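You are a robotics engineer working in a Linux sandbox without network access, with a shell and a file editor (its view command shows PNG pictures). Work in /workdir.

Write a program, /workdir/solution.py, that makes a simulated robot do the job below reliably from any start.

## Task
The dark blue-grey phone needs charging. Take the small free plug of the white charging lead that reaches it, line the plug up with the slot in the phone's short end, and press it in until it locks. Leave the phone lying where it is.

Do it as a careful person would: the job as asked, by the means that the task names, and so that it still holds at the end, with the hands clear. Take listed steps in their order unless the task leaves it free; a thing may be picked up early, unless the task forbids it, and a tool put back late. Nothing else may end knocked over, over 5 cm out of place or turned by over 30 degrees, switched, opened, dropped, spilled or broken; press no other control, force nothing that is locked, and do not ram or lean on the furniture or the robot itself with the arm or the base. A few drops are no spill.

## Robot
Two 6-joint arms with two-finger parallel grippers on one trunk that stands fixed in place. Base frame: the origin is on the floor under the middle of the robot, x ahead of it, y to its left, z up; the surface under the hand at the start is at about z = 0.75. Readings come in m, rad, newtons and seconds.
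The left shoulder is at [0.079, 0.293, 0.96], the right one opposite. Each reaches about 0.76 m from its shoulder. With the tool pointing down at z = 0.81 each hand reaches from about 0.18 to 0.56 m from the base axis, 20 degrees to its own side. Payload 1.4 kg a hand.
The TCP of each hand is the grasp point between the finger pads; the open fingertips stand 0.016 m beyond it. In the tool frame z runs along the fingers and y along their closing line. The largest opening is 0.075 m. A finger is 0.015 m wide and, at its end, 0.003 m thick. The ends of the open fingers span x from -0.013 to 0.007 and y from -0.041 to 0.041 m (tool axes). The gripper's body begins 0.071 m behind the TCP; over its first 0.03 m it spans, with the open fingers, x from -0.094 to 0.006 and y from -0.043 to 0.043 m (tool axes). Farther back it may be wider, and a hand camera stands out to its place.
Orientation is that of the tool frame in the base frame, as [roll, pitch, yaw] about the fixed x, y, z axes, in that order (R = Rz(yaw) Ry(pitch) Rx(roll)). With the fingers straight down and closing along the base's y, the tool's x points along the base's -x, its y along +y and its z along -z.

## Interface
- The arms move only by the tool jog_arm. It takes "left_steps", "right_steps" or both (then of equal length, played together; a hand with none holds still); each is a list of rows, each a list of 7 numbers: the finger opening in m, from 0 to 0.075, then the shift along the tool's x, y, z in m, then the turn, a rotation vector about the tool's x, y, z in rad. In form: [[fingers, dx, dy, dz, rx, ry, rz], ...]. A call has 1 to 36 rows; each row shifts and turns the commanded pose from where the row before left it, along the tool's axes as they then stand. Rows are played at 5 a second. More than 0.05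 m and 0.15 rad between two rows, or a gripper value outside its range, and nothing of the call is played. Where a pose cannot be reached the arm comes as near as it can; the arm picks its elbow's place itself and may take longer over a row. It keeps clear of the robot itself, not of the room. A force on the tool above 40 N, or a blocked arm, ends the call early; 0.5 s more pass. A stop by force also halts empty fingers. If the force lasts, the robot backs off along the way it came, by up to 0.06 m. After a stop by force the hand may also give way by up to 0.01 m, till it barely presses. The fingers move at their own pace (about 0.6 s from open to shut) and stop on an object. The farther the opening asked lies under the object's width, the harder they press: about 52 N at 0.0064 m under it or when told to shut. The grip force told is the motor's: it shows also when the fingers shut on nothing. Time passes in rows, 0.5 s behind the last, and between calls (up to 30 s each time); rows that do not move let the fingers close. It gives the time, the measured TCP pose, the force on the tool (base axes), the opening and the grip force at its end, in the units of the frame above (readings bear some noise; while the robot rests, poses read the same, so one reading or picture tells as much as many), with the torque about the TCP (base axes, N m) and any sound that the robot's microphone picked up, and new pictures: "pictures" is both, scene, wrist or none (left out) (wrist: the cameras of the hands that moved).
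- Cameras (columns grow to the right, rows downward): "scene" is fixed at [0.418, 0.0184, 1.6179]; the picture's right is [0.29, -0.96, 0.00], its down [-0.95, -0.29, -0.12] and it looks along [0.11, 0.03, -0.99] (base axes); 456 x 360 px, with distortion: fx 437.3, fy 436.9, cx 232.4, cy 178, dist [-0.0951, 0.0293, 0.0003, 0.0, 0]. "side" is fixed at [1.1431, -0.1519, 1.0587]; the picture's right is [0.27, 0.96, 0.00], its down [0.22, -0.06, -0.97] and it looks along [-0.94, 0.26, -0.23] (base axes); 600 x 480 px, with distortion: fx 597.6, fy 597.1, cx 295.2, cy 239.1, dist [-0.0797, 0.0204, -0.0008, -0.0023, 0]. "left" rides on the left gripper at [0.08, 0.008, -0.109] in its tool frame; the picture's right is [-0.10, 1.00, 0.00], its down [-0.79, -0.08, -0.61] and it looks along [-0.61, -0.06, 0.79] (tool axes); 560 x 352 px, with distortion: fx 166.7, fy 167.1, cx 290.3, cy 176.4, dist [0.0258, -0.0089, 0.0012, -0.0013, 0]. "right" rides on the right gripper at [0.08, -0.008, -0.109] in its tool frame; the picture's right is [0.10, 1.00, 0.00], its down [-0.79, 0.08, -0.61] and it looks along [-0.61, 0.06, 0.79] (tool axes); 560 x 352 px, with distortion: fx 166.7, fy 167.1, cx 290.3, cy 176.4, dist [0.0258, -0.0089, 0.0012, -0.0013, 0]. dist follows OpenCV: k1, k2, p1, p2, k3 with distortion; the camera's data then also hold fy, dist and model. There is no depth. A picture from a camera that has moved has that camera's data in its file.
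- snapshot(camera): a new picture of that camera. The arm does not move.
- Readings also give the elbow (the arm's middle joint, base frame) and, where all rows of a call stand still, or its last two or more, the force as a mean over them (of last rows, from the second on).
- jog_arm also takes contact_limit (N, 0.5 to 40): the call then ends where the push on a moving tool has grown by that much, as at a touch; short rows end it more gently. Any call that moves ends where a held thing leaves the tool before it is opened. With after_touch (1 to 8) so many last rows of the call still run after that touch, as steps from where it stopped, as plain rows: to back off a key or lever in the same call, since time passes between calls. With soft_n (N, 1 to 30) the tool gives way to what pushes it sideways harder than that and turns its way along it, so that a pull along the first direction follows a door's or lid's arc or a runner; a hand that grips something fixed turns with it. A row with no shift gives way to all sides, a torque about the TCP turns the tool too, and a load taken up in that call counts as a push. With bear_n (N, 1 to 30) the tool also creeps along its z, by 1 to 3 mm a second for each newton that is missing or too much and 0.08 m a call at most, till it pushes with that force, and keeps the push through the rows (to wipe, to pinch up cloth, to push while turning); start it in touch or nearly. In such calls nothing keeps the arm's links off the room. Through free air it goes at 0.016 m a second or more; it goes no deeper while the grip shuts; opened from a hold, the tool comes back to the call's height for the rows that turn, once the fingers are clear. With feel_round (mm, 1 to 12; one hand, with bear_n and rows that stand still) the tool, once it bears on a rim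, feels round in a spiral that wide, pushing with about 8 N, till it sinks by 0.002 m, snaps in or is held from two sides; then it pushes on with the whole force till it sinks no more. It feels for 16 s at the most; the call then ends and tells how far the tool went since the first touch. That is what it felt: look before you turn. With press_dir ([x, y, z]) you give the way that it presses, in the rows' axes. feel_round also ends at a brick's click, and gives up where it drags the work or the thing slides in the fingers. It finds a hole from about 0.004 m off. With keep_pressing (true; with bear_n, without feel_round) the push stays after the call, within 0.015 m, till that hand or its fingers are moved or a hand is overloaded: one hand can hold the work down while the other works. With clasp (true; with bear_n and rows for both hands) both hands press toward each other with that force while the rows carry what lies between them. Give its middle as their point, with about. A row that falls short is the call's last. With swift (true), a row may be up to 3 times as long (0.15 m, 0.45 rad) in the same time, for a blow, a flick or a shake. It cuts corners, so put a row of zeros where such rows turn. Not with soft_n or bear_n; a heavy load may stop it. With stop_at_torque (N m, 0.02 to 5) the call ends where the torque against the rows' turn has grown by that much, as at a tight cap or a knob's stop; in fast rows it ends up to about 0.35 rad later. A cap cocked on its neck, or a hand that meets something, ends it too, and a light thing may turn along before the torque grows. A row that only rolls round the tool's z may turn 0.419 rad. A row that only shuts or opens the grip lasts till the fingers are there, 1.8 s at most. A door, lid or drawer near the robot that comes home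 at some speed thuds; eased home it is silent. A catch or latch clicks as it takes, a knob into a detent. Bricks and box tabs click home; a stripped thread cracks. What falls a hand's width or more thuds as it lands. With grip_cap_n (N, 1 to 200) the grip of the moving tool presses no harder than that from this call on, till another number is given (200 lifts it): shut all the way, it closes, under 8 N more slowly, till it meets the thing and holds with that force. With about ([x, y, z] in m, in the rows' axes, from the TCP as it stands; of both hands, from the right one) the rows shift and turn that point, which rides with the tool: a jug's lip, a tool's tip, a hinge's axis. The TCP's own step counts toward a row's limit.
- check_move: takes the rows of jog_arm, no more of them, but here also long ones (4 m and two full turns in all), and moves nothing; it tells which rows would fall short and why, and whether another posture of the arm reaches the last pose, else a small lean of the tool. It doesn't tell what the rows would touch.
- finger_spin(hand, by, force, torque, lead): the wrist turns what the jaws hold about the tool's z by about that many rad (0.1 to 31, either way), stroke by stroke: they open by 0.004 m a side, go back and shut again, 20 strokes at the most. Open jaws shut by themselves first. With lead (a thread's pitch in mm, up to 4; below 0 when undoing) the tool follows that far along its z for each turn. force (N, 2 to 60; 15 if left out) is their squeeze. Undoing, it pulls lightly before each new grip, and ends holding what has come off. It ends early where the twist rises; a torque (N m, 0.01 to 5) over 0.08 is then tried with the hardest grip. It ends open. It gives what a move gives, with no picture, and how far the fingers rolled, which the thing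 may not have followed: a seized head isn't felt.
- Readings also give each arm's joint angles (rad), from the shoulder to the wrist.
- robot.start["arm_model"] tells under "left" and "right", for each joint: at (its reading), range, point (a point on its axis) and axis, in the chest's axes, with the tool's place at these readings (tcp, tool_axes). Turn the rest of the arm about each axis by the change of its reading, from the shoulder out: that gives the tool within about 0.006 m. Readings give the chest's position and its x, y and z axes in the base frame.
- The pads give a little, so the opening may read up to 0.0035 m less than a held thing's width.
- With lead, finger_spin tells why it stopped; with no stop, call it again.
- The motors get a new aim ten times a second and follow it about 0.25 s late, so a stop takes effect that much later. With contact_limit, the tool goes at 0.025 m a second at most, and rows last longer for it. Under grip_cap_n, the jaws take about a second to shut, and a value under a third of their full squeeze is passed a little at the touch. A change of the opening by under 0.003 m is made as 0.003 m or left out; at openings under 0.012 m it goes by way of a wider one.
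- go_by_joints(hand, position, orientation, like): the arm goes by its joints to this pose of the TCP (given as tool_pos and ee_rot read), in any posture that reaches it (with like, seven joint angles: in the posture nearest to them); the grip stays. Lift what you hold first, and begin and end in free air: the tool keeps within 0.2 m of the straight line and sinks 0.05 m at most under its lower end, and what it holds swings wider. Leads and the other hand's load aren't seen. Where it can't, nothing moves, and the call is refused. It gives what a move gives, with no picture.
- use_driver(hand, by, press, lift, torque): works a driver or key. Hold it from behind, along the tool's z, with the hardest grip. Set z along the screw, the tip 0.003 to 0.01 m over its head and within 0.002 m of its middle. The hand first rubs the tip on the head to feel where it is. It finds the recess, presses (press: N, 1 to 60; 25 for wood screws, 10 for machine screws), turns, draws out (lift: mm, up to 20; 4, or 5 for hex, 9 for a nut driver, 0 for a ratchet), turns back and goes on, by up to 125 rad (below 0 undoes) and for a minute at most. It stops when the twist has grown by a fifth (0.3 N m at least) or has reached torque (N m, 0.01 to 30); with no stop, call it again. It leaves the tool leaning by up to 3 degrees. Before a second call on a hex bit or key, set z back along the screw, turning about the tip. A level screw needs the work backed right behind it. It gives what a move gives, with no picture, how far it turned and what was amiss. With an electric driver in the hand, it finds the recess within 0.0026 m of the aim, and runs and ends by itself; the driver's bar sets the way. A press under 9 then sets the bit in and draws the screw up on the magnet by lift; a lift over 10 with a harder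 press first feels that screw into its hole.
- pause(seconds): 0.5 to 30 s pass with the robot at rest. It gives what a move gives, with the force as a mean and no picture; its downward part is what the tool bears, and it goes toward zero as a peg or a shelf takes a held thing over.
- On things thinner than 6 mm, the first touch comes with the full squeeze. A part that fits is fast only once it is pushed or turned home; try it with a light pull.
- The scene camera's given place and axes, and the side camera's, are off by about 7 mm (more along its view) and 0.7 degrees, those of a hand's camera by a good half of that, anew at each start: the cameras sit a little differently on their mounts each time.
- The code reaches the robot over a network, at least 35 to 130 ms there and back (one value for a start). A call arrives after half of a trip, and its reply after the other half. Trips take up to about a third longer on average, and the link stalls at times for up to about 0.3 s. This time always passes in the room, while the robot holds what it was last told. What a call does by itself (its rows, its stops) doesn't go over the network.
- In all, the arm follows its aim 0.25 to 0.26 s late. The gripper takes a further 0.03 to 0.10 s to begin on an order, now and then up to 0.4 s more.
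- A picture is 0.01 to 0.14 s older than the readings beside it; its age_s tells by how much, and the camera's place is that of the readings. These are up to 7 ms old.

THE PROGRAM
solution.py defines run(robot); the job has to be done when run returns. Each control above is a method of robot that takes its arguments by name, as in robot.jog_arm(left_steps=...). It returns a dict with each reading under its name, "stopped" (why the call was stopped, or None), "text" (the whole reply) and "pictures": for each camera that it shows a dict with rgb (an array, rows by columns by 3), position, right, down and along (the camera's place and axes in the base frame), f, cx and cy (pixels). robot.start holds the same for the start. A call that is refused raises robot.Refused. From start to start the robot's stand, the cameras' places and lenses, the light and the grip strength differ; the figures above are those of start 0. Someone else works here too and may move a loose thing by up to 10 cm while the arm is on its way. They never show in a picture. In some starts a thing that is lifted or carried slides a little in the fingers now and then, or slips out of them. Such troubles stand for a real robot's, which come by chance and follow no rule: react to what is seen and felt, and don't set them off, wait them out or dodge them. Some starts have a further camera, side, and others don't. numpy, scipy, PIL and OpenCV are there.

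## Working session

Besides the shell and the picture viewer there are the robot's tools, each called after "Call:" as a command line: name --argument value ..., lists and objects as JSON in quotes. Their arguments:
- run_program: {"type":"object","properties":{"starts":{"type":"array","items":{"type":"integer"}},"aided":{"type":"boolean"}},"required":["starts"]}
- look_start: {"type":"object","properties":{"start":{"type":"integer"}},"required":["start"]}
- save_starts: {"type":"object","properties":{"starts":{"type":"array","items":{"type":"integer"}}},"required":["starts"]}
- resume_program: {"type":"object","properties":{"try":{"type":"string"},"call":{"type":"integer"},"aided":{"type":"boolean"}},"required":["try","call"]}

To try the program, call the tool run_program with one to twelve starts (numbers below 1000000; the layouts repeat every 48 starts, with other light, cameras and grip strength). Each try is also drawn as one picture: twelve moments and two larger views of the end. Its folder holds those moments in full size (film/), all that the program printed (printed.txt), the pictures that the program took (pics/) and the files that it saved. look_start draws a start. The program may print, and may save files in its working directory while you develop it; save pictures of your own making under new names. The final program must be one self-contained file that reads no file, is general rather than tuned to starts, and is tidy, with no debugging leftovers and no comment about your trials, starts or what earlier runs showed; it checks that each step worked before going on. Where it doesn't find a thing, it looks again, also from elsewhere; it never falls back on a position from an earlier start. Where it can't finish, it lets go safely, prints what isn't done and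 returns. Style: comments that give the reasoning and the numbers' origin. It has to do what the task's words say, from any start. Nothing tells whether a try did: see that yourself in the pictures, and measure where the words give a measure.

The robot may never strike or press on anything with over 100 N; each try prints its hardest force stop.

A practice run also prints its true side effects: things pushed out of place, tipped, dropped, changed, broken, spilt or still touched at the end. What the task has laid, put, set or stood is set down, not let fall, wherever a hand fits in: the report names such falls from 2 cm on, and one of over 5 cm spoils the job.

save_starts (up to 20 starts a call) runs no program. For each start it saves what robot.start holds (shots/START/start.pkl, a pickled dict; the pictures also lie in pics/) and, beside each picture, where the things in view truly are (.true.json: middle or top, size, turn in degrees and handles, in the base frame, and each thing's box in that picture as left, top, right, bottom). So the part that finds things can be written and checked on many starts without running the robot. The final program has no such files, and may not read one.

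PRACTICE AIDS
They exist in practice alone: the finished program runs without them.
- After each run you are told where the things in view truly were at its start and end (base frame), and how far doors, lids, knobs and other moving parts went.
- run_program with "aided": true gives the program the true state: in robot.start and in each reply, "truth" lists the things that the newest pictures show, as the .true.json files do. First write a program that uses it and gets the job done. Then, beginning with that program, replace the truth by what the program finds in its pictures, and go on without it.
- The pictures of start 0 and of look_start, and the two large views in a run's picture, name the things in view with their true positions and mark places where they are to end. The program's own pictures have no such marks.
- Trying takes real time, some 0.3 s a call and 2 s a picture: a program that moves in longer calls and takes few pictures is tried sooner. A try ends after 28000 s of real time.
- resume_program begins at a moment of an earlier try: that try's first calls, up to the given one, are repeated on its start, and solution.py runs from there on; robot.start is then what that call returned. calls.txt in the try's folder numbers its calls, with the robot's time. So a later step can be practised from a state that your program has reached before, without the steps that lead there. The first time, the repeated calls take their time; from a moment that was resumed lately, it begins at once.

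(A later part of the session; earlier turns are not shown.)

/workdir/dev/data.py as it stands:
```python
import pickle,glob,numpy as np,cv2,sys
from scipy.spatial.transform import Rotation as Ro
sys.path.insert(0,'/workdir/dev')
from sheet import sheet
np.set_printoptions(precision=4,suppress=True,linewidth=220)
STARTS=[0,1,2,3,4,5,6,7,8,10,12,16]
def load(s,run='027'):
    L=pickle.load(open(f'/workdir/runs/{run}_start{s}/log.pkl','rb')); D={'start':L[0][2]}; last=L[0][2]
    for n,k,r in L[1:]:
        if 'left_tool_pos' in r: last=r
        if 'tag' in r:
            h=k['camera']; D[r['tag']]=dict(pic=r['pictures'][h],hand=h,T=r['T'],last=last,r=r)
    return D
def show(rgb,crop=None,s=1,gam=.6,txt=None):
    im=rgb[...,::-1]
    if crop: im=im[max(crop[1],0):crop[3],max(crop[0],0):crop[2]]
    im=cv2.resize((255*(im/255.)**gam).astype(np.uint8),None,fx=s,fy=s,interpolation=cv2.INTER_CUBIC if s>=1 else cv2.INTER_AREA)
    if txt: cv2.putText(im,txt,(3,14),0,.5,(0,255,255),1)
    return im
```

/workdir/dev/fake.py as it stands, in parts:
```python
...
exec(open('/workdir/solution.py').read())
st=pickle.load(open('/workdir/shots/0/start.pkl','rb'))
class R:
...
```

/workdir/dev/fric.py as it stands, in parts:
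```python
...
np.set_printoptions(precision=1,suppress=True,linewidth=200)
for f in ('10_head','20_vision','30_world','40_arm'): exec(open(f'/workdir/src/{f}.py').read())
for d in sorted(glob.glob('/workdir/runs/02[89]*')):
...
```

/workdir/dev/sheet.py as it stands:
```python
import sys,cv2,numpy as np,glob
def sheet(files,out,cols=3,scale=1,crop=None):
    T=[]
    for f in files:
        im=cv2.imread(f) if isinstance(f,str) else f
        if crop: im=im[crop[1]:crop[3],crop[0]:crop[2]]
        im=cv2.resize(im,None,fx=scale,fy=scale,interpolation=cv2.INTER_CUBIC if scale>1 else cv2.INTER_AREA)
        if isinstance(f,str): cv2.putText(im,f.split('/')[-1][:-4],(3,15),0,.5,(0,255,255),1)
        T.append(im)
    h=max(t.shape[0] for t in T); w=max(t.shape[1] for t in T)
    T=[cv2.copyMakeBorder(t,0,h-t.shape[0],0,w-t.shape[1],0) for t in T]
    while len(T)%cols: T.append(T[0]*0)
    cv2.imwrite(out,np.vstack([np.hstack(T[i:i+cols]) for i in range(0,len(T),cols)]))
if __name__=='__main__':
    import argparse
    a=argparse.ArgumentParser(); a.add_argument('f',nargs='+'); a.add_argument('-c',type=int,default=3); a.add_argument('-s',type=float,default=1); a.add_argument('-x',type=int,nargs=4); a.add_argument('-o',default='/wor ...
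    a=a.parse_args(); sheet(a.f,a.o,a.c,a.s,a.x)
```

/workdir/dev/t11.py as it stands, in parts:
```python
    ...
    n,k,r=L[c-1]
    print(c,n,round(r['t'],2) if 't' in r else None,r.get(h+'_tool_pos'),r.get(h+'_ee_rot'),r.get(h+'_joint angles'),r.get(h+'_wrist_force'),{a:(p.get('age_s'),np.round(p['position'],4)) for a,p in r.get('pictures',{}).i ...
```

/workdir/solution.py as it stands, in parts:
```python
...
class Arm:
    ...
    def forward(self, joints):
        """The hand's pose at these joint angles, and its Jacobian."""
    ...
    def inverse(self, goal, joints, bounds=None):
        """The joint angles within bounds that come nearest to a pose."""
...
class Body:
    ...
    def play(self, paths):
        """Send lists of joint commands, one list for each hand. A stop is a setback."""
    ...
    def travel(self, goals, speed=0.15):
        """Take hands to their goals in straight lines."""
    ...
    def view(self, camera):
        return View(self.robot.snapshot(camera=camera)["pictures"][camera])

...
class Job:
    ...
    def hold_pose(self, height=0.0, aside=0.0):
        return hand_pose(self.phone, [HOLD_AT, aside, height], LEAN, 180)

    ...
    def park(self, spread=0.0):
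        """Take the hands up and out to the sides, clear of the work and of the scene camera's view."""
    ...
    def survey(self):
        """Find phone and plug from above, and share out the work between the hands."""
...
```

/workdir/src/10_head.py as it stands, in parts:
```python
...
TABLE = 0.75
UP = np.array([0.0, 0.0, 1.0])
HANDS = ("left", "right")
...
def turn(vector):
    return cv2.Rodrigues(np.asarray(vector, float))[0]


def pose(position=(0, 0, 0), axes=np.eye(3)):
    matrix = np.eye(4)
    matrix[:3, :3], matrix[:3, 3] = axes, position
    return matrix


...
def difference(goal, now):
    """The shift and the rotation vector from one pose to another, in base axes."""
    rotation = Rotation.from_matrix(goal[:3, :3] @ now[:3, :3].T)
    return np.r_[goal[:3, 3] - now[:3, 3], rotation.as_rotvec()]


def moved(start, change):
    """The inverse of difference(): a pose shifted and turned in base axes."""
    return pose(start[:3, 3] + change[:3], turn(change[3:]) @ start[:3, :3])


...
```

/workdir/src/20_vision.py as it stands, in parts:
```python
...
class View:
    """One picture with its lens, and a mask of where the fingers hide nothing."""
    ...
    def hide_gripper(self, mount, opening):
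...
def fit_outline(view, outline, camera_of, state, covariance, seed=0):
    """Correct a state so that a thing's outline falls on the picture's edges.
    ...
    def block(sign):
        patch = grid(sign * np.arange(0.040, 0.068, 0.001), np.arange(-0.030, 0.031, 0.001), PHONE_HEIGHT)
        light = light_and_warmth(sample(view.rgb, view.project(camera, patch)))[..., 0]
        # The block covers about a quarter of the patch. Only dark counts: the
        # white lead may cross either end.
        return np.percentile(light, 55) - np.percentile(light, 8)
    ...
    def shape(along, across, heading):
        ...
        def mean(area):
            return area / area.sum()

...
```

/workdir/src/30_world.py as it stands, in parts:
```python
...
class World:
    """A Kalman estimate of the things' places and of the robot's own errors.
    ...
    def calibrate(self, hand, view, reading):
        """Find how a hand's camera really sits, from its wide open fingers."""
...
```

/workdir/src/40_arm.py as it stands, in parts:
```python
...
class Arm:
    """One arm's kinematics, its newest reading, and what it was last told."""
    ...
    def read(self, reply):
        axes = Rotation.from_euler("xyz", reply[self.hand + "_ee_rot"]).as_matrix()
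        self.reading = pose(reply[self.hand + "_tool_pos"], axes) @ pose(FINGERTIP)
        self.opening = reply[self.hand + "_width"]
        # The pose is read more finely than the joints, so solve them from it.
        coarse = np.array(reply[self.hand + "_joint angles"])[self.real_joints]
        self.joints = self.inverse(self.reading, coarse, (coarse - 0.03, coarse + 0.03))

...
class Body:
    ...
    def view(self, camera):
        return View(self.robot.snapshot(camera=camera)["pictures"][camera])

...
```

View /workdir/view/a.png

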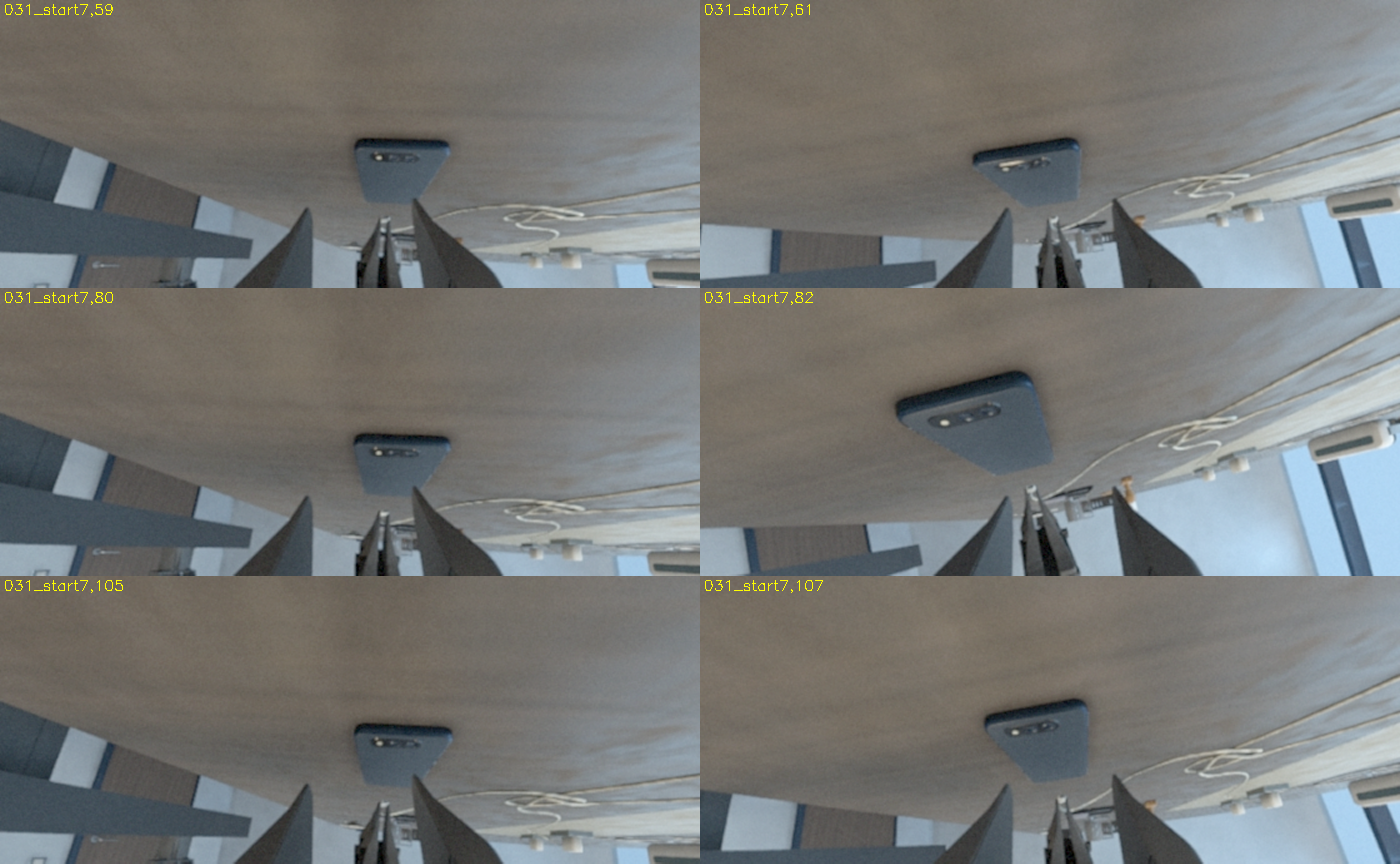

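```bash
cd /workdir
cat > dev/t12.py <<'E'
# true hand pose for every logged hand picture (phone truth + wide multi-start fit)
import sys,glob,pickle,time; sys.path.insert(0,'/workdir/dev')
from data import *
for f in ('10_head','20_vision','30_world','40_arm'): exec(open(f'/workdir/src/{f}.py').read())
cv2.setNumThreads(1)
out=[]
start0=pickle.load(open('/workdir/shots/0/start.pkl','rb'))
for d in sorted(glob.glob('/workdir/runs/'+sys.argv[1]+'*')):
    try: L=pickle.load(open(d+'/log.pkl','rb'))
    except: continue
    s=int(d.split('start')[1]); st=pickle.load(open(f'/workdir/shots/{s}/start.pkl','rb'))
    arms={h:Arm(h,st) for h in HANDS}; W=World(); hist={h:[arms[h].joints] for h in HANDS}; last=st
    for c,(n,k,r) in enumerate(L,1):
        if 'left_tool_pos' in r:
            last=r
            for h in HANDS: arms[h].read(r); hist[h].append(arms[h].joints)
        if n=='snapshot' and k['camera'] in HANDS:
            h=k['camera']; a=arms[h]; v=View(r['pictures'][h])
            if h not in W.mounts and (a.opening<.07 or not W.calibrate(h,v,a.reading)): continue
            m=W.mounts[h]; v.hide_gripper(m,a.opening); p=r['T']['phone']
            P=pose([*p['centre'][:2],TABLE],turn(np.radians(p['yaw']+270)*UP))
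            cam=lambda x: inv(P)@moved(a.reading,x)@m
            rng=np.random.default_rng(0); best=None; C=np.diag(np.repeat([.012,.05],3)**2)
            for t in range(60):
                x0=rng.normal(size=6)*np.repeat([.014,.05],3)*(t>0)
                f=fit_outline(v,phone_outline,cam,x0,C,t)
                if best is None or f[2]>best[2]: best=f
                if best[2]>.93 and t>2: break
            f=fit_outline(v,phone_outline,cam,best[0],C/9,0); best=f if f[2]>best[2]-.03 else best
            out.append(dict(run=d.split('/')[-1],s=s,c=c,h=h,q=a.joints,hist=np.array(hist[h]),reading=a.reading,x=best[0],C=best[1],share=best[2],F=last[h+'_wrist_force'],M=last[h+'_moment'],tries=t,w=a.opening))
pickle.dump(out,open(f'/workdir/dev/err_{sys.argv[1]}.pkl','wb'))
print(len(out),sum(o['share']>.8 for o in out))
E
export OMP_NUM_THREADS=1; (time python3 dev/t12.py 031) 2>&1 | head -3 & (python3 dev/t12.py 029;python3 dev/t12.py 027) ; wait
```

```text
60 60

real	1m0.365s
41 41
168 165
```

```bash
cd /workdir; cat > dev/t13.py <<'E'
import sys,glob,pickle,time; sys.path.insert(0,'/workdir/dev')
from data import *
for f in ('10_head','20_vision','30_world','40_arm'): exec(open(f'/workdir/src/{f}.py').read())
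O=pickle.load(open(f'/workdir/dev/err_{sys.argv[1]}.pkl','rb'))
np.set_printoptions(precision=1,suppress=True,linewidth=220)
for o in O:
    if o['s'] not in eval(sys.argv[2]) or o['h'] not in sys.argv[3]: continue
    H=o['hist']; d=np.diff(H,axis=0); way=[ '+' if (w:=[x for x in d[:,j] if abs(x)>.004] or [0])[-1]>0 else '-' for j in range(6)]
    print(o['s'],o['h'][0],f"{o['c']:3} {o['share']:.2f} {o['tries']:2}",'q',' '.join(f'{x:5.2f}' for x in o['q']),''.join(way),'shift',' '.join(f'{x*1e3:5.1f}' for x in o['x'][:3]),'turn',' '.join(f'{x*57.3:5.1f}' for x in o['x'][3:]),'F',o['F'])
E
python3 dev/t13.py 031 '[7,8,6]' left
```

```text
6 l  23 0.99  3 q  0.42  0.92  1.16  0.67  0.89 -0.99 ++---- shift   1.6   6.0  -0.3 turn  -0.6  -0.9  -0.7 F [-8.6, 3.4, 0.9]
6 l  25 1.00  3 q  0.40  1.04  1.09  0.66  0.89 -1.03 -+---- shift   0.3   4.0   0.1 turn  -0.4  -0.8  -0.7 F [-8.8, 2.3, 0.4]
7 l   4 0.96  3 q  0.44  1.09  0.78  0.83  1.76  0.38 ++-+++ shift  -1.6  14.9 -12.8 turn   1.2   4.3  -1.2 F [-12.5, 6.3, -0.8]
7 l   6 0.84 59 q  0.46  0.98  1.19  0.19  1.88  0.33 +-+-+- shift  -1.0  12.7 -17.8 turn   3.0   5.1  -0.3 F [1.1, -0.2, -1.1]
7 l  32 1.00  3 q  0.26  1.28  0.39  1.19  0.74 -1.17 ++-+-- shift -41.2  20.5 -49.2 turn   3.8  12.0   0.2 F [-10.6, 2.7, 0.3]
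7 l  59 1.00  3 q  0.28  1.13  0.70  1.02  0.84 -1.19 ++-+-- shift -22.6  17.7 -30.2 turn   3.0   8.9   0.2 F [-16.3, 3.5, -0.4]
7 l  61 0.99  3 q  0.29  1.14  0.85  0.72  0.84 -1.18 +++--+ shift  -3.4  12.8 -12.9 turn   2.1   4.8   0.4 F [12.9, -1.7, -0.7]
7 l  80 1.00  3 q  0.28  1.15  0.65  1.03  0.84 -1.19 ++-+-- shift -31.2  19.6 -44.9 turn   3.8  11.5  -0.0 F [-14.3, 3.5, -0.7]
7 l  82 1.00  3 q  0.31  1.09  0.95  0.50  0.80 -1.09 +-+--+ shift  -0.3  11.7 -13.2 turn   2.2   4.4   0.0 F [6.6, -0.5, 1.5]
7 l 105 1.00  3 q  0.29  1.18  0.58  1.06  0.85 -1.18 ++-+-- shift -34.3  20.7 -48.2 turn   4.0  11.8  -0.1 F [-15.3, 4.4, -0.8]
7 l 107 1.00  3 q  0.31  1.23  0.51  0.94  0.91 -1.22 ++--+- shift -30.8  21.1 -40.8 turn   3.3   9.0   0.3 F [-10.7, 3.2, -0.7]
7 l 143 1.00  3 q  0.29  1.20  0.55  1.08  0.84 -1.19 ++-+-- shift -35.4  21.5 -47.5 turn   4.0  11.3   0.1 F [-14.9, 2.9, -0.8]
7 l 145 1.00  3 q  0.32  1.20  0.73  0.71  0.83 -1.13 +++--+ shift  -4.5  14.1 -14.3 turn   2.4   4.6   0.2 F [8.2, -1.6, -0.5]
8 l  16 1.00  3 q  0.36  0.70  1.56  0.56  0.86 -1.09 ++---- shift   0.1   6.4  -0.6 turn  -1.1   0.8   0.7 F [-6.5, 1.3, 0.9]
8 l  18 1.00  3 q  0.34  0.79  1.56  0.48  0.88 -1.13 -++-+- shift  -1.8   4.6  -0.4 turn  -0.8   1.0   0.7 F [-8.3, 1.7, 0.4]
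8 l  58 1.00  3 q  0.34  0.69  1.57  0.56  0.86 -1.09 ++---- shift  -0.7   6.6  -0.3 turn  -1.1   0.8   0.8 F [-6.6, 2.4, 0.6]
8 l  60 1.00  3 q  0.34  0.79  1.56  0.49  0.87 -1.14 ++--+- shift  -0.7   6.6  -0.1 turn  -1.0   0.7   1.0 F [-6.3, 1.5, 1.0]
8 l  87 1.00  3 q  0.34  0.68  1.60  0.52  0.87 -1.06 ++---- shift  -0.4   6.2  -0.5 turn  -1.2   0.7   0.6 F [-7.4, 1.5, 0.8]
8 l  89 1.00  3 q  0.34  0.76  1.60  0.45  0.88 -1.12 ++--+- shift  -0.4   6.1  -0.3 turn  -0.9   0.6   0.6 F [-4.8, 1.8, 0.8]
```

```bash
cd /workdir; cat > dev/t14.py <<'E'
import sys,glob,pickle,time; sys.path.insert(0,'/workdir/dev')
from data import *
for f in ('10_head','20_vision','30_world','40_arm'): exec(open(f'/workdir/src/{f}.py').read())
for run in ('031','029','027'):
  O=pickle.load(open(f'/workdir/dev/err_{run}.pkl','rb')); Ls={}; first={}
  for o in O:
    if o['run'] not in Ls: Ls={o['run']:pickle.load(open(f"/workdir/runs/{o['run']}/log.pkl",'rb'))}
    v=View(Ls[o['run']][o['c']-1][2]['pictures'][o['h']]); st=pickle.load(open(f"/workdir/shots/{o['s']}/start.pkl",'rb'))
    m=inv(Arm(o['h'],st).reading)@View(st['pictures'][o['h']]).pose
    d=difference(v.pose@inv(m),o['reading']); o['late']=d; o['age']=v.lens['age_s']
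    if norm(d[:3])>.002: print(run,o['s'],o['h'][0],o['c'],f"q3 {o['q'][2]:.2f} age {o['age']}",'moved',' '.join(f'{x*1e3:5.1f}' for x in d[:3]),'|',' '.join(f'{x*57.3:5.1f}' for x in d[3:]),' err',' '.join(f'{x*1e3:5.1f}' for x in o['x'][:3]),'|',' '.join(f'{x*57.3:5.1f}' for x in o['x'][3:]))
  pickle.dump(O,open(f'/workdir/dev/err_{run}.pkl','wb'))
E
python3 dev/t14.py
```

```text
031 1 l 19 q3 1.10 age 0.038 moved   1.4  -1.5   0.3 |  -0.3  -0.1  -0.0  err   4.2   1.3  -1.6 |  -0.3  -3.6  -3.4
031 3 l 15 q3 1.55 age 0.093 moved   1.0  -2.1   1.5 |  -0.3  -0.4   0.1  err  -2.3   4.3  -3.4 |   1.8   0.7   0.8
031 7 l 4 q3 0.78 age 0.027 moved   1.4  -0.7   2.5 |  -0.1  -0.3  -0.0  err  -1.6  14.9 -12.8 |   1.2   4.3  -1.2
031 7 l 59 q3 0.70 age 0.039 moved  -0.3  -1.6   1.3 |   0.0  -0.1   0.1  err -22.6  17.7 -30.2 |   3.0   8.9   0.2
031 7 l 61 q3 0.85 age 0.032 moved  -0.1  -1.7   1.3 |   0.0  -0.1   0.0  err  -3.4  12.8 -12.9 |   2.1   4.8   0.4
031 7 l 80 q3 0.65 age 0.032 moved  -1.3  -1.7  -2.8 |   0.1   0.4   0.0  err -31.2  19.6 -44.9 |   3.8  11.5  -0.0
031 7 l 82 q3 0.95 age 0.048 moved  -1.6  -1.8  -0.3 |   0.2   0.2  -0.0  err  -0.3  11.7 -13.2 |   2.2   4.4   0.0
031 7 l 107 q3 0.51 age 0.046 moved  -0.1  -1.8   1.6 |   0.1  -0.1   0.0  err -30.8  21.1 -40.8 |   3.3   9.0   0.3
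031 7 l 145 q3 0.73 age 0.032 moved  -0.1  -1.7   1.3 |   0.1  -0.1   0.1  err  -4.5  14.1 -14.3 |   2.4   4.6   0.2
031 8 l 87 q3 1.60 age 0.117 moved   1.7  -0.8  -0.8 |   0.1   0.1  -0.1  err  -0.4   6.2  -0.5 |  -1.2   0.7   0.6
029 2 l 41 q3 0.40 age 0.016 moved   0.1   0.6  -2.5 |   0.2   0.5  -0.1  err  -0.4   1.6  -4.3 |   1.1  -1.5   0.1
029 8 l 18 q3 1.48 age 0.098 moved   2.4  -0.8  -0.7 |   0.2  -0.1  -0.1  err  -0.8   6.5  -0.7 |  -1.1   0.8   0.8
027 0 l 52 q3 0.77 age 0.037 moved  -2.1  -1.1  -0.2 |   0.1   0.0  -0.0  err  -0.3   2.2  -3.7 |   0.6  -0.7  -0.1
027 0 l 60 q3 0.92 age 0.021 moved  -1.6  -1.1   0.8 |   0.0  -0.1  -0.0  err  -0.4   1.1  -2.2 |   0.9  -0.8  -0.2
027 16 l 53 q3 1.12 age 0.036 moved  -2.7  -0.5   1.5 |  -0.1   0.0  -0.1  err   0.8   7.6  -6.9 |   1.2   1.2   0.6
027 16 l 56 q3 1.19 age 0.017 moved  -2.3  -0.2   1.3 |  -0.1   0.1  -0.0  err   0.9   7.8  -6.8 |   1.4   1.3   0.9
027 16 l 58 q3 1.19 age 0.02 moved  -2.3  -0.4   1.2 |  -0.1   0.0  -0.1  err   0.6   7.5  -6.3 |   1.4   1.3   0.5
027 2 l 52 q3 0.71 age 0.027 moved   2.0   0.5  -0.5 |   0.1   0.1  -0.0  err   0.6   0.4  -2.5 |   1.1  -1.8  -0.7
027 6 l 67 q3 1.16 age 0.043 moved   1.8   0.5  -0.9 |  -0.1   0.0   0.0  err   0.9   4.4  -0.1 |  -0.5  -0.7  -0.9
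027 7 l 57 q3 0.53 age 0.028 moved  -1.0  -1.7  -0.8 |   0.1   0.0   0.1  err -29.1  18.3 -25.4 |   2.7   8.6   0.0
027 7 l 67 q3 0.70 age 0.034 moved  -0.4  -2.1   1.2 |   0.0  -0.1   0.1  err  -7.5  13.1  -6.8 |   1.9   4.6   0.7
027 8 l 55 q3 1.58 age 0.09 moved   1.9  -0.3  -1.2 |   0.1  -0.0  -0.1  err  -0.0   6.1   0.3 |  -0.5   1.1   0.3
```

```bash
cd /workdir; cat > dev/e23.py <<'E'
def _run(robot):
    job=Job(robot); b=job.body; job.survey(); h='left'; a=b.arms[h]
    b.travel({h:job.hold_pose(0.07)}); b.view(h); robot.snapshot(camera='scene')
    if 'side' in robot.start['pictures']: robot.snapshot(camera='side')
    r=robot.pause(seconds=3); a.read(r); b.view(h)
    for dx in (-.005,-.005,-.01,-.01,-.02,.02,.01,.01,.005,.005):
        b.play({h:[a.inverse(pose([dx,0,0])@a.forward(a.told)[0],a.told)]}); b.view(h)
    r=robot.pause(seconds=3); a.read(r); b.view(h)
E
cat src/*.py dev/debug.py dev/e23.py > solution.py
```

```text
(no output)
```

Call:
run_program --starts '[7]' --aided true

```text
start 7: the program ran to its end; ended at 26 s after 30 calls; force stops 0; side effects: none; picture: runs/032_start7/film.png
truly, at the start (base frame, m): phone lead plug middle [0.64, 0.08, 0.753], turned -90.0 degrees; phone middle [0.58, 0.013, 0.754], turned 180.0 degrees; storage box lid middle [0.737, 0.366, 0.827], turned to 182.3 degrees (shut 0.0, open 182.0)
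truly, at the end (base frame, m): phone lead plug middle [0.64, 0.08, 0.753], turned -90.0 degrees; phone middle [0.58, 0.013, 0.754], turned 180.0 degrees; storage box lid middle [0.737, 0.366, 0.827], turned to 182.3 degrees (shut 0.0, open 182.0); ink pad middle [0.584, -0.448, 0.757], turned -94.0 degrees; phone lead middle [0.903, -0.147, 0.755]; ink pad lid middle [0.66, -0.453, 0.753], turned to 179.5 degrees (shut 0.0, open 180.0)
truly, parts that move: storage box lid turns from 0 (shut) to 182 (open) degrees: 182.3 at the start, 182.3 to 182.3 on the way, 182.3 at the end; ink pad lid turns from 0 (shut) to 180 (open) degrees: 179.5 at the start, 179.5 to 179.5 on the way, 179.5 at the end
```

```bash
cd /workdir; python3 dev/t12.py 032; python3 dev/t13.py 032 '[7]' left; grep -E "^ +[0-9]+ t" runs/032_start7/trace.txt | cut -c1-120; ls runs/032_start7/pics | head -8; python3 - <<'E'
import cv2,glob
f=sorted(glob.glob('/workdir/runs/032_start7/pics/*.png')); 
sc=[x for x in f if 'scene' in x][-1]; sd=[x for x in f if 'side' in x]
a=cv2.resize(cv2.imread(sc),None,fx=4/3,fy=4/3)
import numpy as np
cv2.imwrite('/workdir/view/a.png',np.hstack([a,cv2.imread(sd[-1])]) if sd else a)
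E
```

```text
13 13
7 l   4 0.96  7 q  0.29  1.15  0.72  1.01  0.84 -1.18 ++-+-- shift -21.2  16.4 -28.1 turn   2.8   8.9   0.0 F [-16.0, 3.2, -0.4]
7 l   8 0.96  3 q  0.29  1.15  0.70  1.02  0.84 -1.19 ++-+-- shift  -5.7  12.8  -9.3 turn   1.4   4.6   0.3 F [-13.0, 2.8, 0.3]
7 l  10 0.94  3 q  0.29  1.15  0.77  0.98  0.84 -1.18 +-+--- shift  -5.1  12.7  -9.5 turn   1.9   4.9  -0.1 F [8.0, -1.4, -0.2]
7 l  12 0.95  3 q  0.30  1.11  0.83  0.96  0.84 -1.18 +-+--- shift  -4.0  12.3  -9.4 turn   1.8   4.6   0.1 F [8.8, -0.9, -1.2]
7 l  14 0.94  3 q  0.30  1.05  0.95  0.89  0.84 -1.18 +-+--- shift  -3.2  11.9 -10.1 turn   1.6   4.6   0.2 F [12.4, -2.3, -0.9]
7 l  16 0.95  3 q  0.31  0.99  1.06  0.84  0.84 -1.17 +-+--+ shift  -2.4  13.0  -9.1 turn   1.9   4.7  -0.1 F [12.5, -3.0, -1.5]
7 l  18 0.95  3 q  0.32  0.90  1.23  0.74  0.84 -1.15 +-+--+ shift  -1.6  12.0  -9.3 turn   1.8   4.8   0.0 F [10.0, -1.3, -1.4]
7 l  20 0.94  3 q  0.32  0.96  1.07  0.82  0.84 -1.17 -+-+-- shift  -2.5   9.1  -8.9 turn   1.6   4.7  -0.1 F [-12.6, 2.0, 0.9]
7 l  22 0.94  3 q  0.31  1.02  0.97  0.88  0.84 -1.17 -+-+-- shift  -3.0   8.8  -8.9 turn   1.4   4.6  -0.2 F [-9.8, 1.5, -0.3]
7 l  24 0.93 59 q  0.31  1.07  0.86  0.94  0.84 -1.18 -+-+-- shift  -3.8   9.1  -9.0 turn   1.6   4.6  -0.2 F [-10.4, 1.5, -0.6]
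7 l  26 0.95  3 q  0.30  1.12  0.78  0.98  0.84 -1.18 -+-+-- shift  -5.4   9.2  -9.2 turn   1.6   4.5  -0.1 F [-9.4, 1.0, 0.0]
7 l  28 0.95  3 q  0.30  1.16  0.69  1.03  0.84 -1.19 -+-+-- shift  -7.7  10.0  -9.4 turn   1.5   4.4  -0.0 F [-12.1, 3.1, -0.8]
7 l  30 0.94  3 q  0.30  1.16  0.69  1.03  0.84 -1.19 -+-+-- shift  -7.4  10.1  -9.4 turn   1.4   4.5  -0.1 F [-11.7, 2.0, -0.6]
    1 t2 l8 [341.2 269.1 172.1] l25.2 r0.2 h-14.8 lead [-10 -13  12  -8 -12 -10] q3 2.18 F[2.9 -1.8 1.0] w75.0 r8 [341.5
    3 t7 l15 [54.1 2.5 66.5] l44.2 r-0.3 h179.8 lead [  4  22 -37  22  -7  -8] q3 0.72 F[-16.0 3.2 -0.4] w75.0 T tip [14
    9 t12 l4 [55.0 10.3 53.5] l43.9 r-1.7 h179.8 lead [  5 -14 -14   8  -5  -5] q3 0.77 F[8.0 -1.4 -0.2] w75.0 T tip [14
   11 t14 l4 [55.7 14.6 56.0] l43.9 r-1.6 h179.7 lead [  7 -15  -4  -2  -5  -2] q3 0.83 F[8.8 -0.9 -1.2] w75.0 T tip [14
   13 t15 l1 [54.1 23.6 57.6] l44.0 r-1.0 h179.3 lead [  5 -12  -4   2  -4   4] q3 0.95 F[12.4 -2.3 -0.9] w75.0 T tip [1
   15 t16 l1 [54.3 34.3 56.3] l44.0 r-1.1 h179.3 lead [  5 -13  -9   5  -3   4] q3 1.06 F[12.5 -3.0 -1.5] w75.0 T tip [1
   17 t16 l1 [52.7 54.8 59.2] l44.2 r-1.1 h179.3 lead [ 3 -8 -8  3  1  2] q3 1.23 F[10.0 -1.3 -1.4] w75.0 T tip [140.0 -
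   19 t17 l1 [49.0 33.0 70.7] l44.6 r0.4 h179.2 lead [ -3  22 -21  17  -3  -4] q3 1.07 F[-12.6 2.0 0.9] w75.0 T tip [140
   21 t18 l1 [49.7 23.8 69.5] l44.4 r-0.0 h179.3 lead [ -3  19 -21  12  -4  -5] q3 0.97 F[-9.8 1.5 -0.3] w75.0 T tip [14
   23 t20 l4 [49.7 15.7 68.3] l44.3 r-0.3 h179.3 lead [ -4  25 -36  18  -5  -6] q3 0.86 F[-10.4 1.5 -0.6] w75.0 T tip [1
   25 t21 l4 [49.9 8.6 68.5] l44.3 r-0.1 h179.2 lead [ -3  17 -21  12  -5  -4] q3 0.78 F[-9.4 1.0 0.0] w75.0 T tip [140.
   27 t22 l4 [49.6 2.3 69.4] l44.3 r0.1 h179.2 lead [ -3  13 -10   8  -6  -4] q3 0.69 F[-12.1 3.1 -0.8] w75.0 T tip [140
000_left.json
000_left.png
000_right.json
000_right.png
000_scene.json
000_scene.png
000_side.json
000_side.png
```

View /workdir/view/a.png

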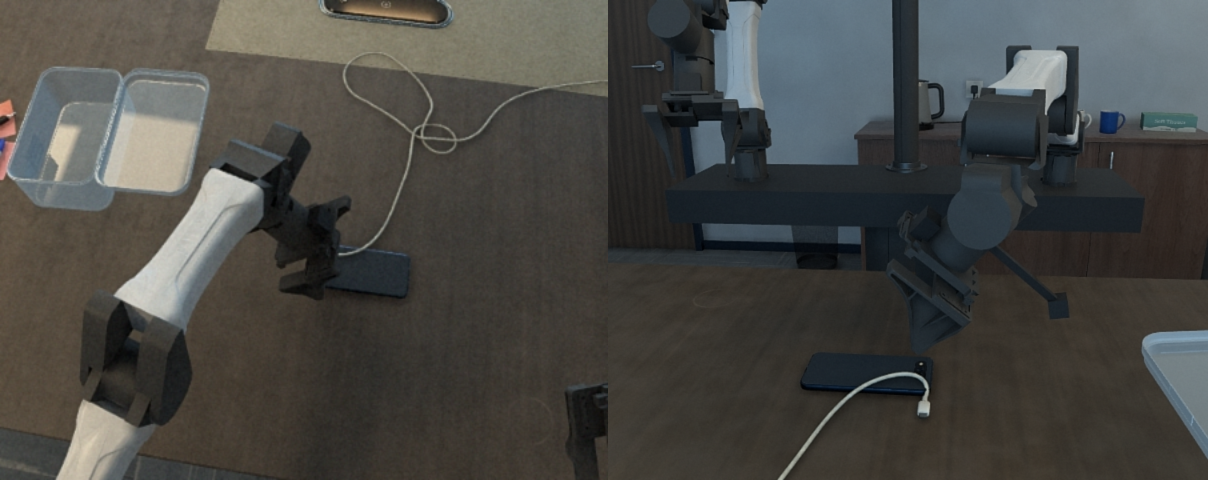

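```bash
cd /workdir; cat > dev/e23.py <<'E'
def _run(robot):
    job=Job(robot); b=job.body; job.survey(); h='left'; a=b.arms[h]
    b.travel({h:job.hold_pose(0.07)})
    for i in range(3): b.view(h)
    for i in range(4): a.read(robot.pause(seconds=.5)); b.view(h)
    job.park()
    b.travel({h:job.hold_pose(0.07)},0.07)
    for i in range(2): b.view(h)
    for i in range(2): a.read(robot.pause(seconds=.5)); b.view(h)
E
cat src/*.py dev/debug.py dev/e23.py > solution.py
```

```text
(no output)
```

Call:
run_program --starts '[7,12]' --aided true

```text
start 7: the program ran to its end; ended at 23 s after 22 calls; force stops 0; side effects: none; picture: runs/033_start7/film.png
truly, at the start (base frame, m): phone lead plug middle [0.64, 0.08, 0.753], turned -90.0 degrees; phone middle [0.58, 0.013, 0.754], turned 180.0 degrees; storage box lid middle [0.737, 0.366, 0.827], turned to 182.3 degrees (shut 0.0, open 182.0)
truly, at the end (base frame, m): phone lead plug middle [0.64, 0.08, 0.753], turned -90.0 degrees; phone middle [0.58, 0.013, 0.754], turned 180.0 degrees; storage box lid middle [0.737, 0.366, 0.827], turned to 182.3 degrees (shut 0.0, open 182.0); ink pad middle [0.584, -0.448, 0.757], turned -94.0 degrees; phone lead middle [0.903, -0.147, 0.755]; ink pad lid middle [0.66, -0.453, 0.753], turned to 179.5 degrees (shut 0.0, open 180.0)
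truly, parts that move: storage box lid turns from 0 (shut) to 182 (open) degrees: 182.3 at the start, 182.3 to 182.3 on the way, 182.3 at the end; ink pad lid turns from 0 (shut) to 180 (open) degrees: 179.5 at the start, 179.5 to 179.5 on the way, 179.5 at the end

start 12: the program ran to its end; ended at 23 s after 22 calls; force stops 0; side effects: none; picture: runs/033_start12/film.png
truly, at the start (base frame, m): phone lead plug middle [0.64, 0.08, 0.753], turned -90.0 degrees; phone middle [0.58, 0.013, 0.754], turned 180.0 degrees; storage box lid middle [0.737, 0.366, 0.827], turned to 182.3 degrees (shut 0.0, open 182.0)
truly, at the end (base frame, m): phone lead plug middle [0.64, 0.08, 0.753], turned -90.0 degrees; phone middle [0.58, 0.013, 0.754], turned 180.0 degrees; storage box lid middle [0.737, 0.366, 0.827], turned to 182.3 degrees (shut 0.0, open 182.0); ink pad middle [0.584, -0.448, 0.757], turned -94.0 degrees; ink pad lid middle [0.66, -0.453, 0.753], turned to 179.5 degrees (shut 0.0, open 180.0); phone lead middle [0.903, -0.147, 0.755]
truly, parts that move: storage box lid turns from 0 (shut) to 182 (open) degrees: 182.3 at the start, 182.3 to 182.3 on the way, 182.3 at the end; ink pad lid turns from 0 (shut) to 180 (open) degrees: 179.5 at the start, 179.5 to 179.5 on the way, 179.5 at the end
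```

```bash
cd /workdir; python3 dev/t12.py 033; python3 dev/t13.py 033 '[7,12]' left; cat runs/033_start7/calls.txt | cut -c1-60 | head -20
```

```text
22 22
12 l   4 0.96  3 q  0.26  1.04  0.91  0.95  0.84 -1.23 ++-+-- shift   6.6  -2.8  -4.8 turn   1.9  -5.4  -4.6 F [-7.3, 1.9, -0.7]
12 l   5 0.94  3 q  0.26  1.04  0.91  0.95  0.84 -1.23 ++-+-- shift   6.8  -3.0  -4.9 turn   2.0  -5.4  -4.7 F [-7.3, 1.9, -0.7]
12 l   6 0.95  3 q  0.26  1.04  0.91  0.95  0.84 -1.23 ++-+-- shift   6.8  -3.0  -5.1 turn   1.9  -5.3  -4.6 F [-7.3, 1.9, -0.7]
12 l   8 0.95  3 q  0.26  1.04  0.91  0.95  0.84 -1.23 ++-+-- shift   6.5  -3.0  -5.1 turn   1.9  -5.6  -4.6 F [-7.8, 2.1, -0.1]
12 l  10 0.96  3 q  0.26  1.04  0.91  0.95  0.83 -1.24 ++-+-- shift   6.6  -3.0  -5.0 turn   1.9  -5.4  -4.4 F [-7.5, 0.9, -0.3]
12 l  12 0.95  3 q  0.26  1.04  0.91  0.95  0.83 -1.24 ++-+-- shift   6.7  -3.2  -5.1 turn   1.9  -5.4  -4.5 F [-7.4, 1.5, -0.4]
12 l  14 0.95  3 q  0.26  1.04  0.91  0.95  0.83 -1.24 ++-+-- shift   6.8  -3.1  -5.1 turn   1.9  -5.4  -4.5 F [-7.4, 1.3, 0.2]
12 l  17 0.95  3 q  0.26  1.05  0.89  0.97  0.83 -1.23 ++-+-- shift   6.4  -3.2  -5.4 turn   2.0  -5.5  -4.6 F [7.7, -0.4, 1.1]
12 l  18 0.96  3 q  0.26  1.05  0.89  0.97  0.83 -1.23 ++-+-- shift   6.6  -3.5  -5.5 turn   2.0  -5.4  -4.6 F [7.7, -0.4, 1.1]
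12 l  20 0.96  3 q  0.26  1.06  0.89  0.97  0.83 -1.24 ++-+-- shift   6.6  -3.3  -4.9 turn   1.9  -5.4  -4.5 F [1.4, 1.0, 0.8]
12 l  22 0.95  3 q  0.26  1.06  0.89  0.97  0.83 -1.23 ++-+-- shift   6.8  -3.2  -5.0 turn   1.9  -5.3  -4.5 F [1.6, -0.6, 1.0]
7 l   4 0.93 16 q  0.29  1.15  0.72  1.01  0.85 -1.19 ++-+-- shift -20.3  16.9 -27.1 turn   2.8   8.5   0.2 F [-15.9, 3.2, -0.3]
7 l   5 0.95  3 q  0.29  1.15  0.72  1.01  0.85 -1.19 ++-+-- shift -17.9  16.0 -24.0 turn   2.7   8.0   0.1 F [-15.9, 3.2, -0.3]
7 l   6 0.93  3 q  0.29  1.15  0.72  1.01  0.85 -1.19 ++-+-- shift -16.4  15.4 -22.3 turn   2.5   7.4   0.1 F [-15.9, 3.2, -0.3]
7 l   8 0.95  3 q  0.29  1.15  0.71  1.01  0.85 -1.19 ++-+-- shift  -5.7  12.8  -9.1 turn   1.5   4.5   0.2 F [-13.0, 3.1, 0.3]
7 l  10 0.95  3 q  0.29  1.15  0.71  1.01  0.85 -1.19 ++-+-- shift  -5.7  13.2  -8.9 turn   1.5   4.6   0.2 F [-14.1, 2.7, 0.1]
7 l  12 0.95  3 q  0.29  1.15  0.71  1.01  0.85 -1.19 ++-+-- shift  -5.6  12.8  -9.0 turn   1.5   4.7   0.3 F [-12.1, 2.9, 0.0]
7 l  14 0.96  3 q  0.29  1.15  0.71  1.02  0.85 -1.19 ++-+-- shift  -5.7  12.8  -9.2 turn   1.5   4.6   0.3 F [-13.3, 2.8, -0.7]
7 l  17 0.94  3 q  0.29  1.15  0.70  1.03  0.85 -1.18 ++-+-- shift -13.8  14.9 -19.9 turn   2.0   6.8   0.0 F [-14.8, 3.4, -0.6]
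7 l  18 0.94  3 q  0.29  1.15  0.70  1.03  0.85 -1.18 ++-+-- shift -11.9  14.1 -17.4 turn   1.9   6.2   0.2 F [-14.8, 3.4, -0.6]
7 l  20 0.95  3 q  0.29  1.15  0.69  1.03  0.85 -1.18 ++-+-- shift  -6.4  13.3  -9.5 turn   1.5   4.5   0.2 F [-14.7, 3.2, 0.9]
7 l  22 0.96  3 q  0.29  1.15  0.69  1.03  0.85 -1.18 ++-+-- shift  -6.6  12.9  -9.8 turn   1.4   4.4   0.2 F [-13.2, 2.6, 0.0]
1 2.2 s jog_arm
2 2.3 s snapshot
3 7.1 s jog_arm
4 7.1 s snapshot
5 7.2 s snapshot
6 7.3 s snapshot
7 8.3 s pause
8 8.4 s snapshot
9 9.5 s pause
10 9.5 s snapshot
11 10.6 s pause
12 10.7 s snapshot
13 11.7 s pause
14 11.8 s snapshot
15 14.8 s jog_arm
16 21.0 s jog_arm
17 21.1 s snapshot
18 21.2 s snapshot
19 22.2 s pause
20 22.3 s snapshot
```

```bash
cd /workdir
cat > dev/t15.py <<'E'
# compare error models by sequential prediction (likelihood-tuned)
import sys,glob,pickle,time; sys.path.insert(0,'/workdir/dev')
from data import *
from scipy.optimize import minimize
for f in ('10_head','20_vision','30_world','40_arm'): exec(open(f'/workdir/src/{f}.py').read())
G={}
for run in ('027','029','031'):
  for o in pickle.load(open(f'/workdir/dev/err_{run}.pkl','rb')):
    if o['share']<.85 or (o['s']==7 and o['h']=='left' and o['q'][2]<.72): continue
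    G.setdefault((run,o['s'],o['h']),[]).append(o)
A={}
for (run,s,h),os_ in G.items():
    a=Arm(h,pickle.load(open(f'/workdir/shots/{s}/start.pkl','rb')))
    for o in os_:
        o['J']=a.forward(o['q'])[1]; o['z']=o['x']+o['late']*-1
def H(o,model):
    R=o['reading'][:3,:3]; Z=np.zeros((3,3)); I=np.eye(3)
    if model=='tool': return np.block([[I,Z],[Z,R]])
    if model=='joint': return np.c_[o['J'],np.r_[I,Z]]
    if model=='joint+tool': return np.c_[o['J'],np.block([[I,Z],[Z,R]])]
    if model=='both': return np.block([[I,Z,Z],[Z,R,I]])
def run(model,p,show=False):
    p=np.exp(p); nll=0; res=[]
    for key,os_ in G.items():
        n=H(os_[0],model).shape[1]; x=np.zeros(n)
        P={'tool':np.repeat(p[:2],3),'joint':np.r_[p[0],p[0],p[0],p[1],p[1],p[2],[p[3]]*3],'joint+tool':np.r_[p[0],p[0],p[0],p[1],p[1],p[2],[p[3]]*3,[p[4]]*3],'both':np.repeat(p[:3],3)}[model]
        P=np.diag(P**2); last=None
        for o in os_:
            h=H(o,model); way=0
            if last is not None:
                d=difference(o['reading'],last['reading']); way=norm(d[:3])+.1*norm(d[3:])
                Q=np.diag(np.repeat([p[5]+p[6]*min(way,.2),p[7]+p[8]*min(way,.2)],3)**2); hp=np.linalg.pinv(h[:,-6:]) if model!='joint' else None
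                if model=='joint': P=P+np.diag(np.r_[[p[7]+p[8]*min(way,.2)]*6,[p[5]+p[6]*min(way,.2)]*3]**2)
                elif model=='both': P[:6,:6]+=Q
                else: P[-6:,-6:]+=Q
            S=h@P@h.T+o['C']+np.diag(np.repeat([.0004,.001],3)**2); r=o['z']-h@x; K=P@h.T@inv(S); x=x+K@r; P=P-K@h@P
            m=r@inv(S)@r; nll+=.5*np.linalg.slogdet(S)[1]+6*np.log1p(m/6); res.append((way,last is None,norm(r[:3]),norm(r[3:]),m)); last=o
    if show:
        res=np.array(res)
        for name,k in (('first',res[:,1]==1),('far',(res[:,0]>.12)),('near',(res[:,0]<=.12)&(res[:,1]==0))):
            print('   ',name,k.sum(),'shift mm rms/max',f"{np.sqrt((res[k,2]**2).mean())*1e3:.1f} {res[k,2].max()*1e3:.1f}",'turn',f"{np.sqrt((res[k,3]**2).mean())*57.3:.1f} {res[k,3].max()*57.3:.1f}",'maha',f"{np.median(res[k,4]):.1f} {res[k,4].max():.0f}")
    return nll
for model,p0 in (('tool',[.006,.04,1,1,1]),('both',[.006,.03,.03,1,1]),('joint',[.015,.02,.05,.003,1]),('joint+tool',[.015,.02,.05,.003,.01])):
    p=np.log(p0+[.0005,.02,.002,.04]); r=minimize(lambda p:run(model,p),p,method='L-BFGS-B',options=dict(maxiter=25))
    print(model,round(r.fun),np.exp(r.x)); run(model,r.x,True)
E
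python3 dev/t15.py
```

```text
tool -5942 [0.0047 0.035  1.     1.     1.     0.     0.0168 0.     0.1377]
    first 51 shift mm rms/max 13.5 57.5 turn 4.4 10.5 maha 4.7 174
    far 39 shift mm rms/max 10.0 33.5 turn 6.6 17.1 maha 8.3 156
    near 154 shift mm rms/max 10.3 50.3 turn 5.3 20.3 maha 5.6 3523
both -6030 [0.0048 0.0188 0.0322 1.     1.     0.     0.0158 0.     0.0682]
    first 51 shift mm rms/max 13.5 57.5 turn 4.4 10.5 maha 4.3 166
    far 39 shift mm rms/max 9.9 33.8 turn 5.1 19.6 maha 8.7 239
    near 154 shift mm rms/max 10.2 50.4 turn 5.3 20.3 maha 7.0 4335
joint -6039 [0.0064 0.0272 0.046  0.0054 1.     0.     0.0048 0.     0.0306]
    first 51 shift mm rms/max 13.5 57.5 turn 4.4 10.5 maha 5.7 67
    far 39 shift mm rms/max 10.1 31.0 turn 5.1 21.5 maha 8.6 1066
    near 154 shift mm rms/max 10.5 52.4 turn 5.3 20.9 maha 6.7 6921
joint+tool -6108 [0.0069 0.0249 0.0458 0.0049 0.0079 0.     0.0113 0.     0.0594]
    first 51 shift mm rms/max 13.5 57.5 turn 4.4 10.5 maha 5.7 68
    far 39 shift mm rms/max 8.4 24.3 turn 5.0 23.4 maha 5.9 502
    near 154 shift mm rms/max 10.3 52.2 turn 5.2 20.0 maha 7.5 5011
```

```bash
cd /workdir; python3 - <<'E'
import pickle,numpy as np
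from numpy.linalg import norm
for run in ('027','029','031'):
  O=pickle.load(open(f'dev/err_{run}.pkl','rb'))
  bad=[o for o in O if norm(o['x'][:3])>.027 or norm(o['x'][3:])>.155]
  print(run,len(O),[(o['s'],o['h'][0],o['c'],round(float(o['share']),2),round(float(o['reading'][2,3]-.75)*1e3)) for o in bad])
E
sed -i "s/if o\['share'\]<.85 or/if o['reading'][2,3]<.772 or norm(o['x'][:3])>.027 or norm(o['x'][3:])>.155 or o['share']<.85 or/; s/{np.sqrt((res\[k,2\]\*\*2).mean())\*1e3:.1f}/{np.median(res[k,2])*1e3:.1f} {np.percentile(res[k,2],90)*1e3:.1f}/; s/{np.sqrt((res\[k,3\]\*\*2).mean())\*57.3:.1f}/{np.median(res[k,3])*57.3:.1f} {np.percentile(res[k,3],90)*57.3:.1f}/" dev/t15.py; python3 dev/t15.py
```

```text
027 168 [(0, 'r', 33, 1.0, -1), (0, 'r', 49, 0.84, 1), (1, 'r', 30, 0.99, 33), (1, 'r', 33, 1.0, 0), (1, 'r', 45, 0.98, 33), (10, 'r', 36, 0.98, 29), (10, 'r', 48, 0.83, 8), (12, 'r', 52, 0.9, 15), (16, 'r', 35, 0.94, 22), (2, 'r', 36, 0.93, 31), (2, 'r', 47, 0.9, -2), (3, 'r', 55, 0.96, 3), (4, 'r', 33, 0.94, -2), (4, 'r', 36, 0.93, 32), (4, 'r', 43, 0.94, 29), (4, 'r', 48, 0.93, -2), (5, 'r', 38, 0.96, 30), (5, 'r', 47, 0.88, 2), (6, 'r', 37, 0.79, -12), (7, 'r', 34, 0.96, 0), (7, 'l', 57, 0.98, 45), (8, 'r', 33, 0.95, -11)]
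029 41 []
031 60 [(6, 'r', 4, 0.97, 42), (6, 'r', 31, 0.95, 23), (7, 'l', 32, 1.0, 95), (7, 'l', 59, 1.0, 79), (7, 'l', 80, 1.0, 87), (7, 'l', 105, 1.0, 88), (7, 'l', 107, 1.0, 85), (7, 'l', 143, 1.0, 84)]
tool -4998 [0.0046 0.0347 1.     1.     1.     0.     0.0151 0.     0.1101]
    first 51 shift mm rms/max 6.4 20.2 25.7 turn 3.5 7.0 7.6 maha 4.8 45
    far 37 shift mm rms/max 5.7 11.8 18.1 turn 2.3 6.5 9.4 maha 7.7 64
    near 101 shift mm rms/max 1.9 4.5 15.1 turn 0.6 1.3 2.3 maha 5.0 128
both -5099 [0.0046 0.0158 0.0309 1.     1.     0.     0.015  0.0015 0.0416]
    first 51 shift mm rms/max 6.4 20.2 25.7 turn 3.5 7.0 7.6 maha 4.9 46
    far 37 shift mm rms/max 5.7 11.8 18.1 turn 1.6 3.6 5.2 maha 6.1 45
    near 101 shift mm rms/max 1.9 4.4 15.1 turn 0.5 1.2 2.3 maha 5.2 130
joint -5192 [0.0066 0.0271 0.0466 0.0055 1.     0.     0.004  0.     0.0221]
    first 51 shift mm rms/max 6.4 20.2 25.7 turn 3.5 7.0 7.6 maha 5.6 42
    far 37 shift mm rms/max 3.0 5.6 23.3 turn 1.2 1.8 3.1 maha 8.6 60
    near 101 shift mm rms/max 1.9 3.9 16.0 turn 0.5 1.2 2.3 maha 6.1 165
joint+tool -5211 [0.0065 0.0253 0.0462 0.0051 0.0054 0.     0.0082 0.0005 0.0403]
    first 51 shift mm rms/max 6.4 20.2 25.7 turn 3.5 7.0 7.6 maha 5.9 45
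    far 37 shift mm rms/max 3.1 5.3 22.8 turn 1.1 1.7 3.2 maha 6.7 151
    near 101 shift mm rms/max 1.9 3.9 16.1 turn 0.5 1.1 2.3 maha 6.0 299
```

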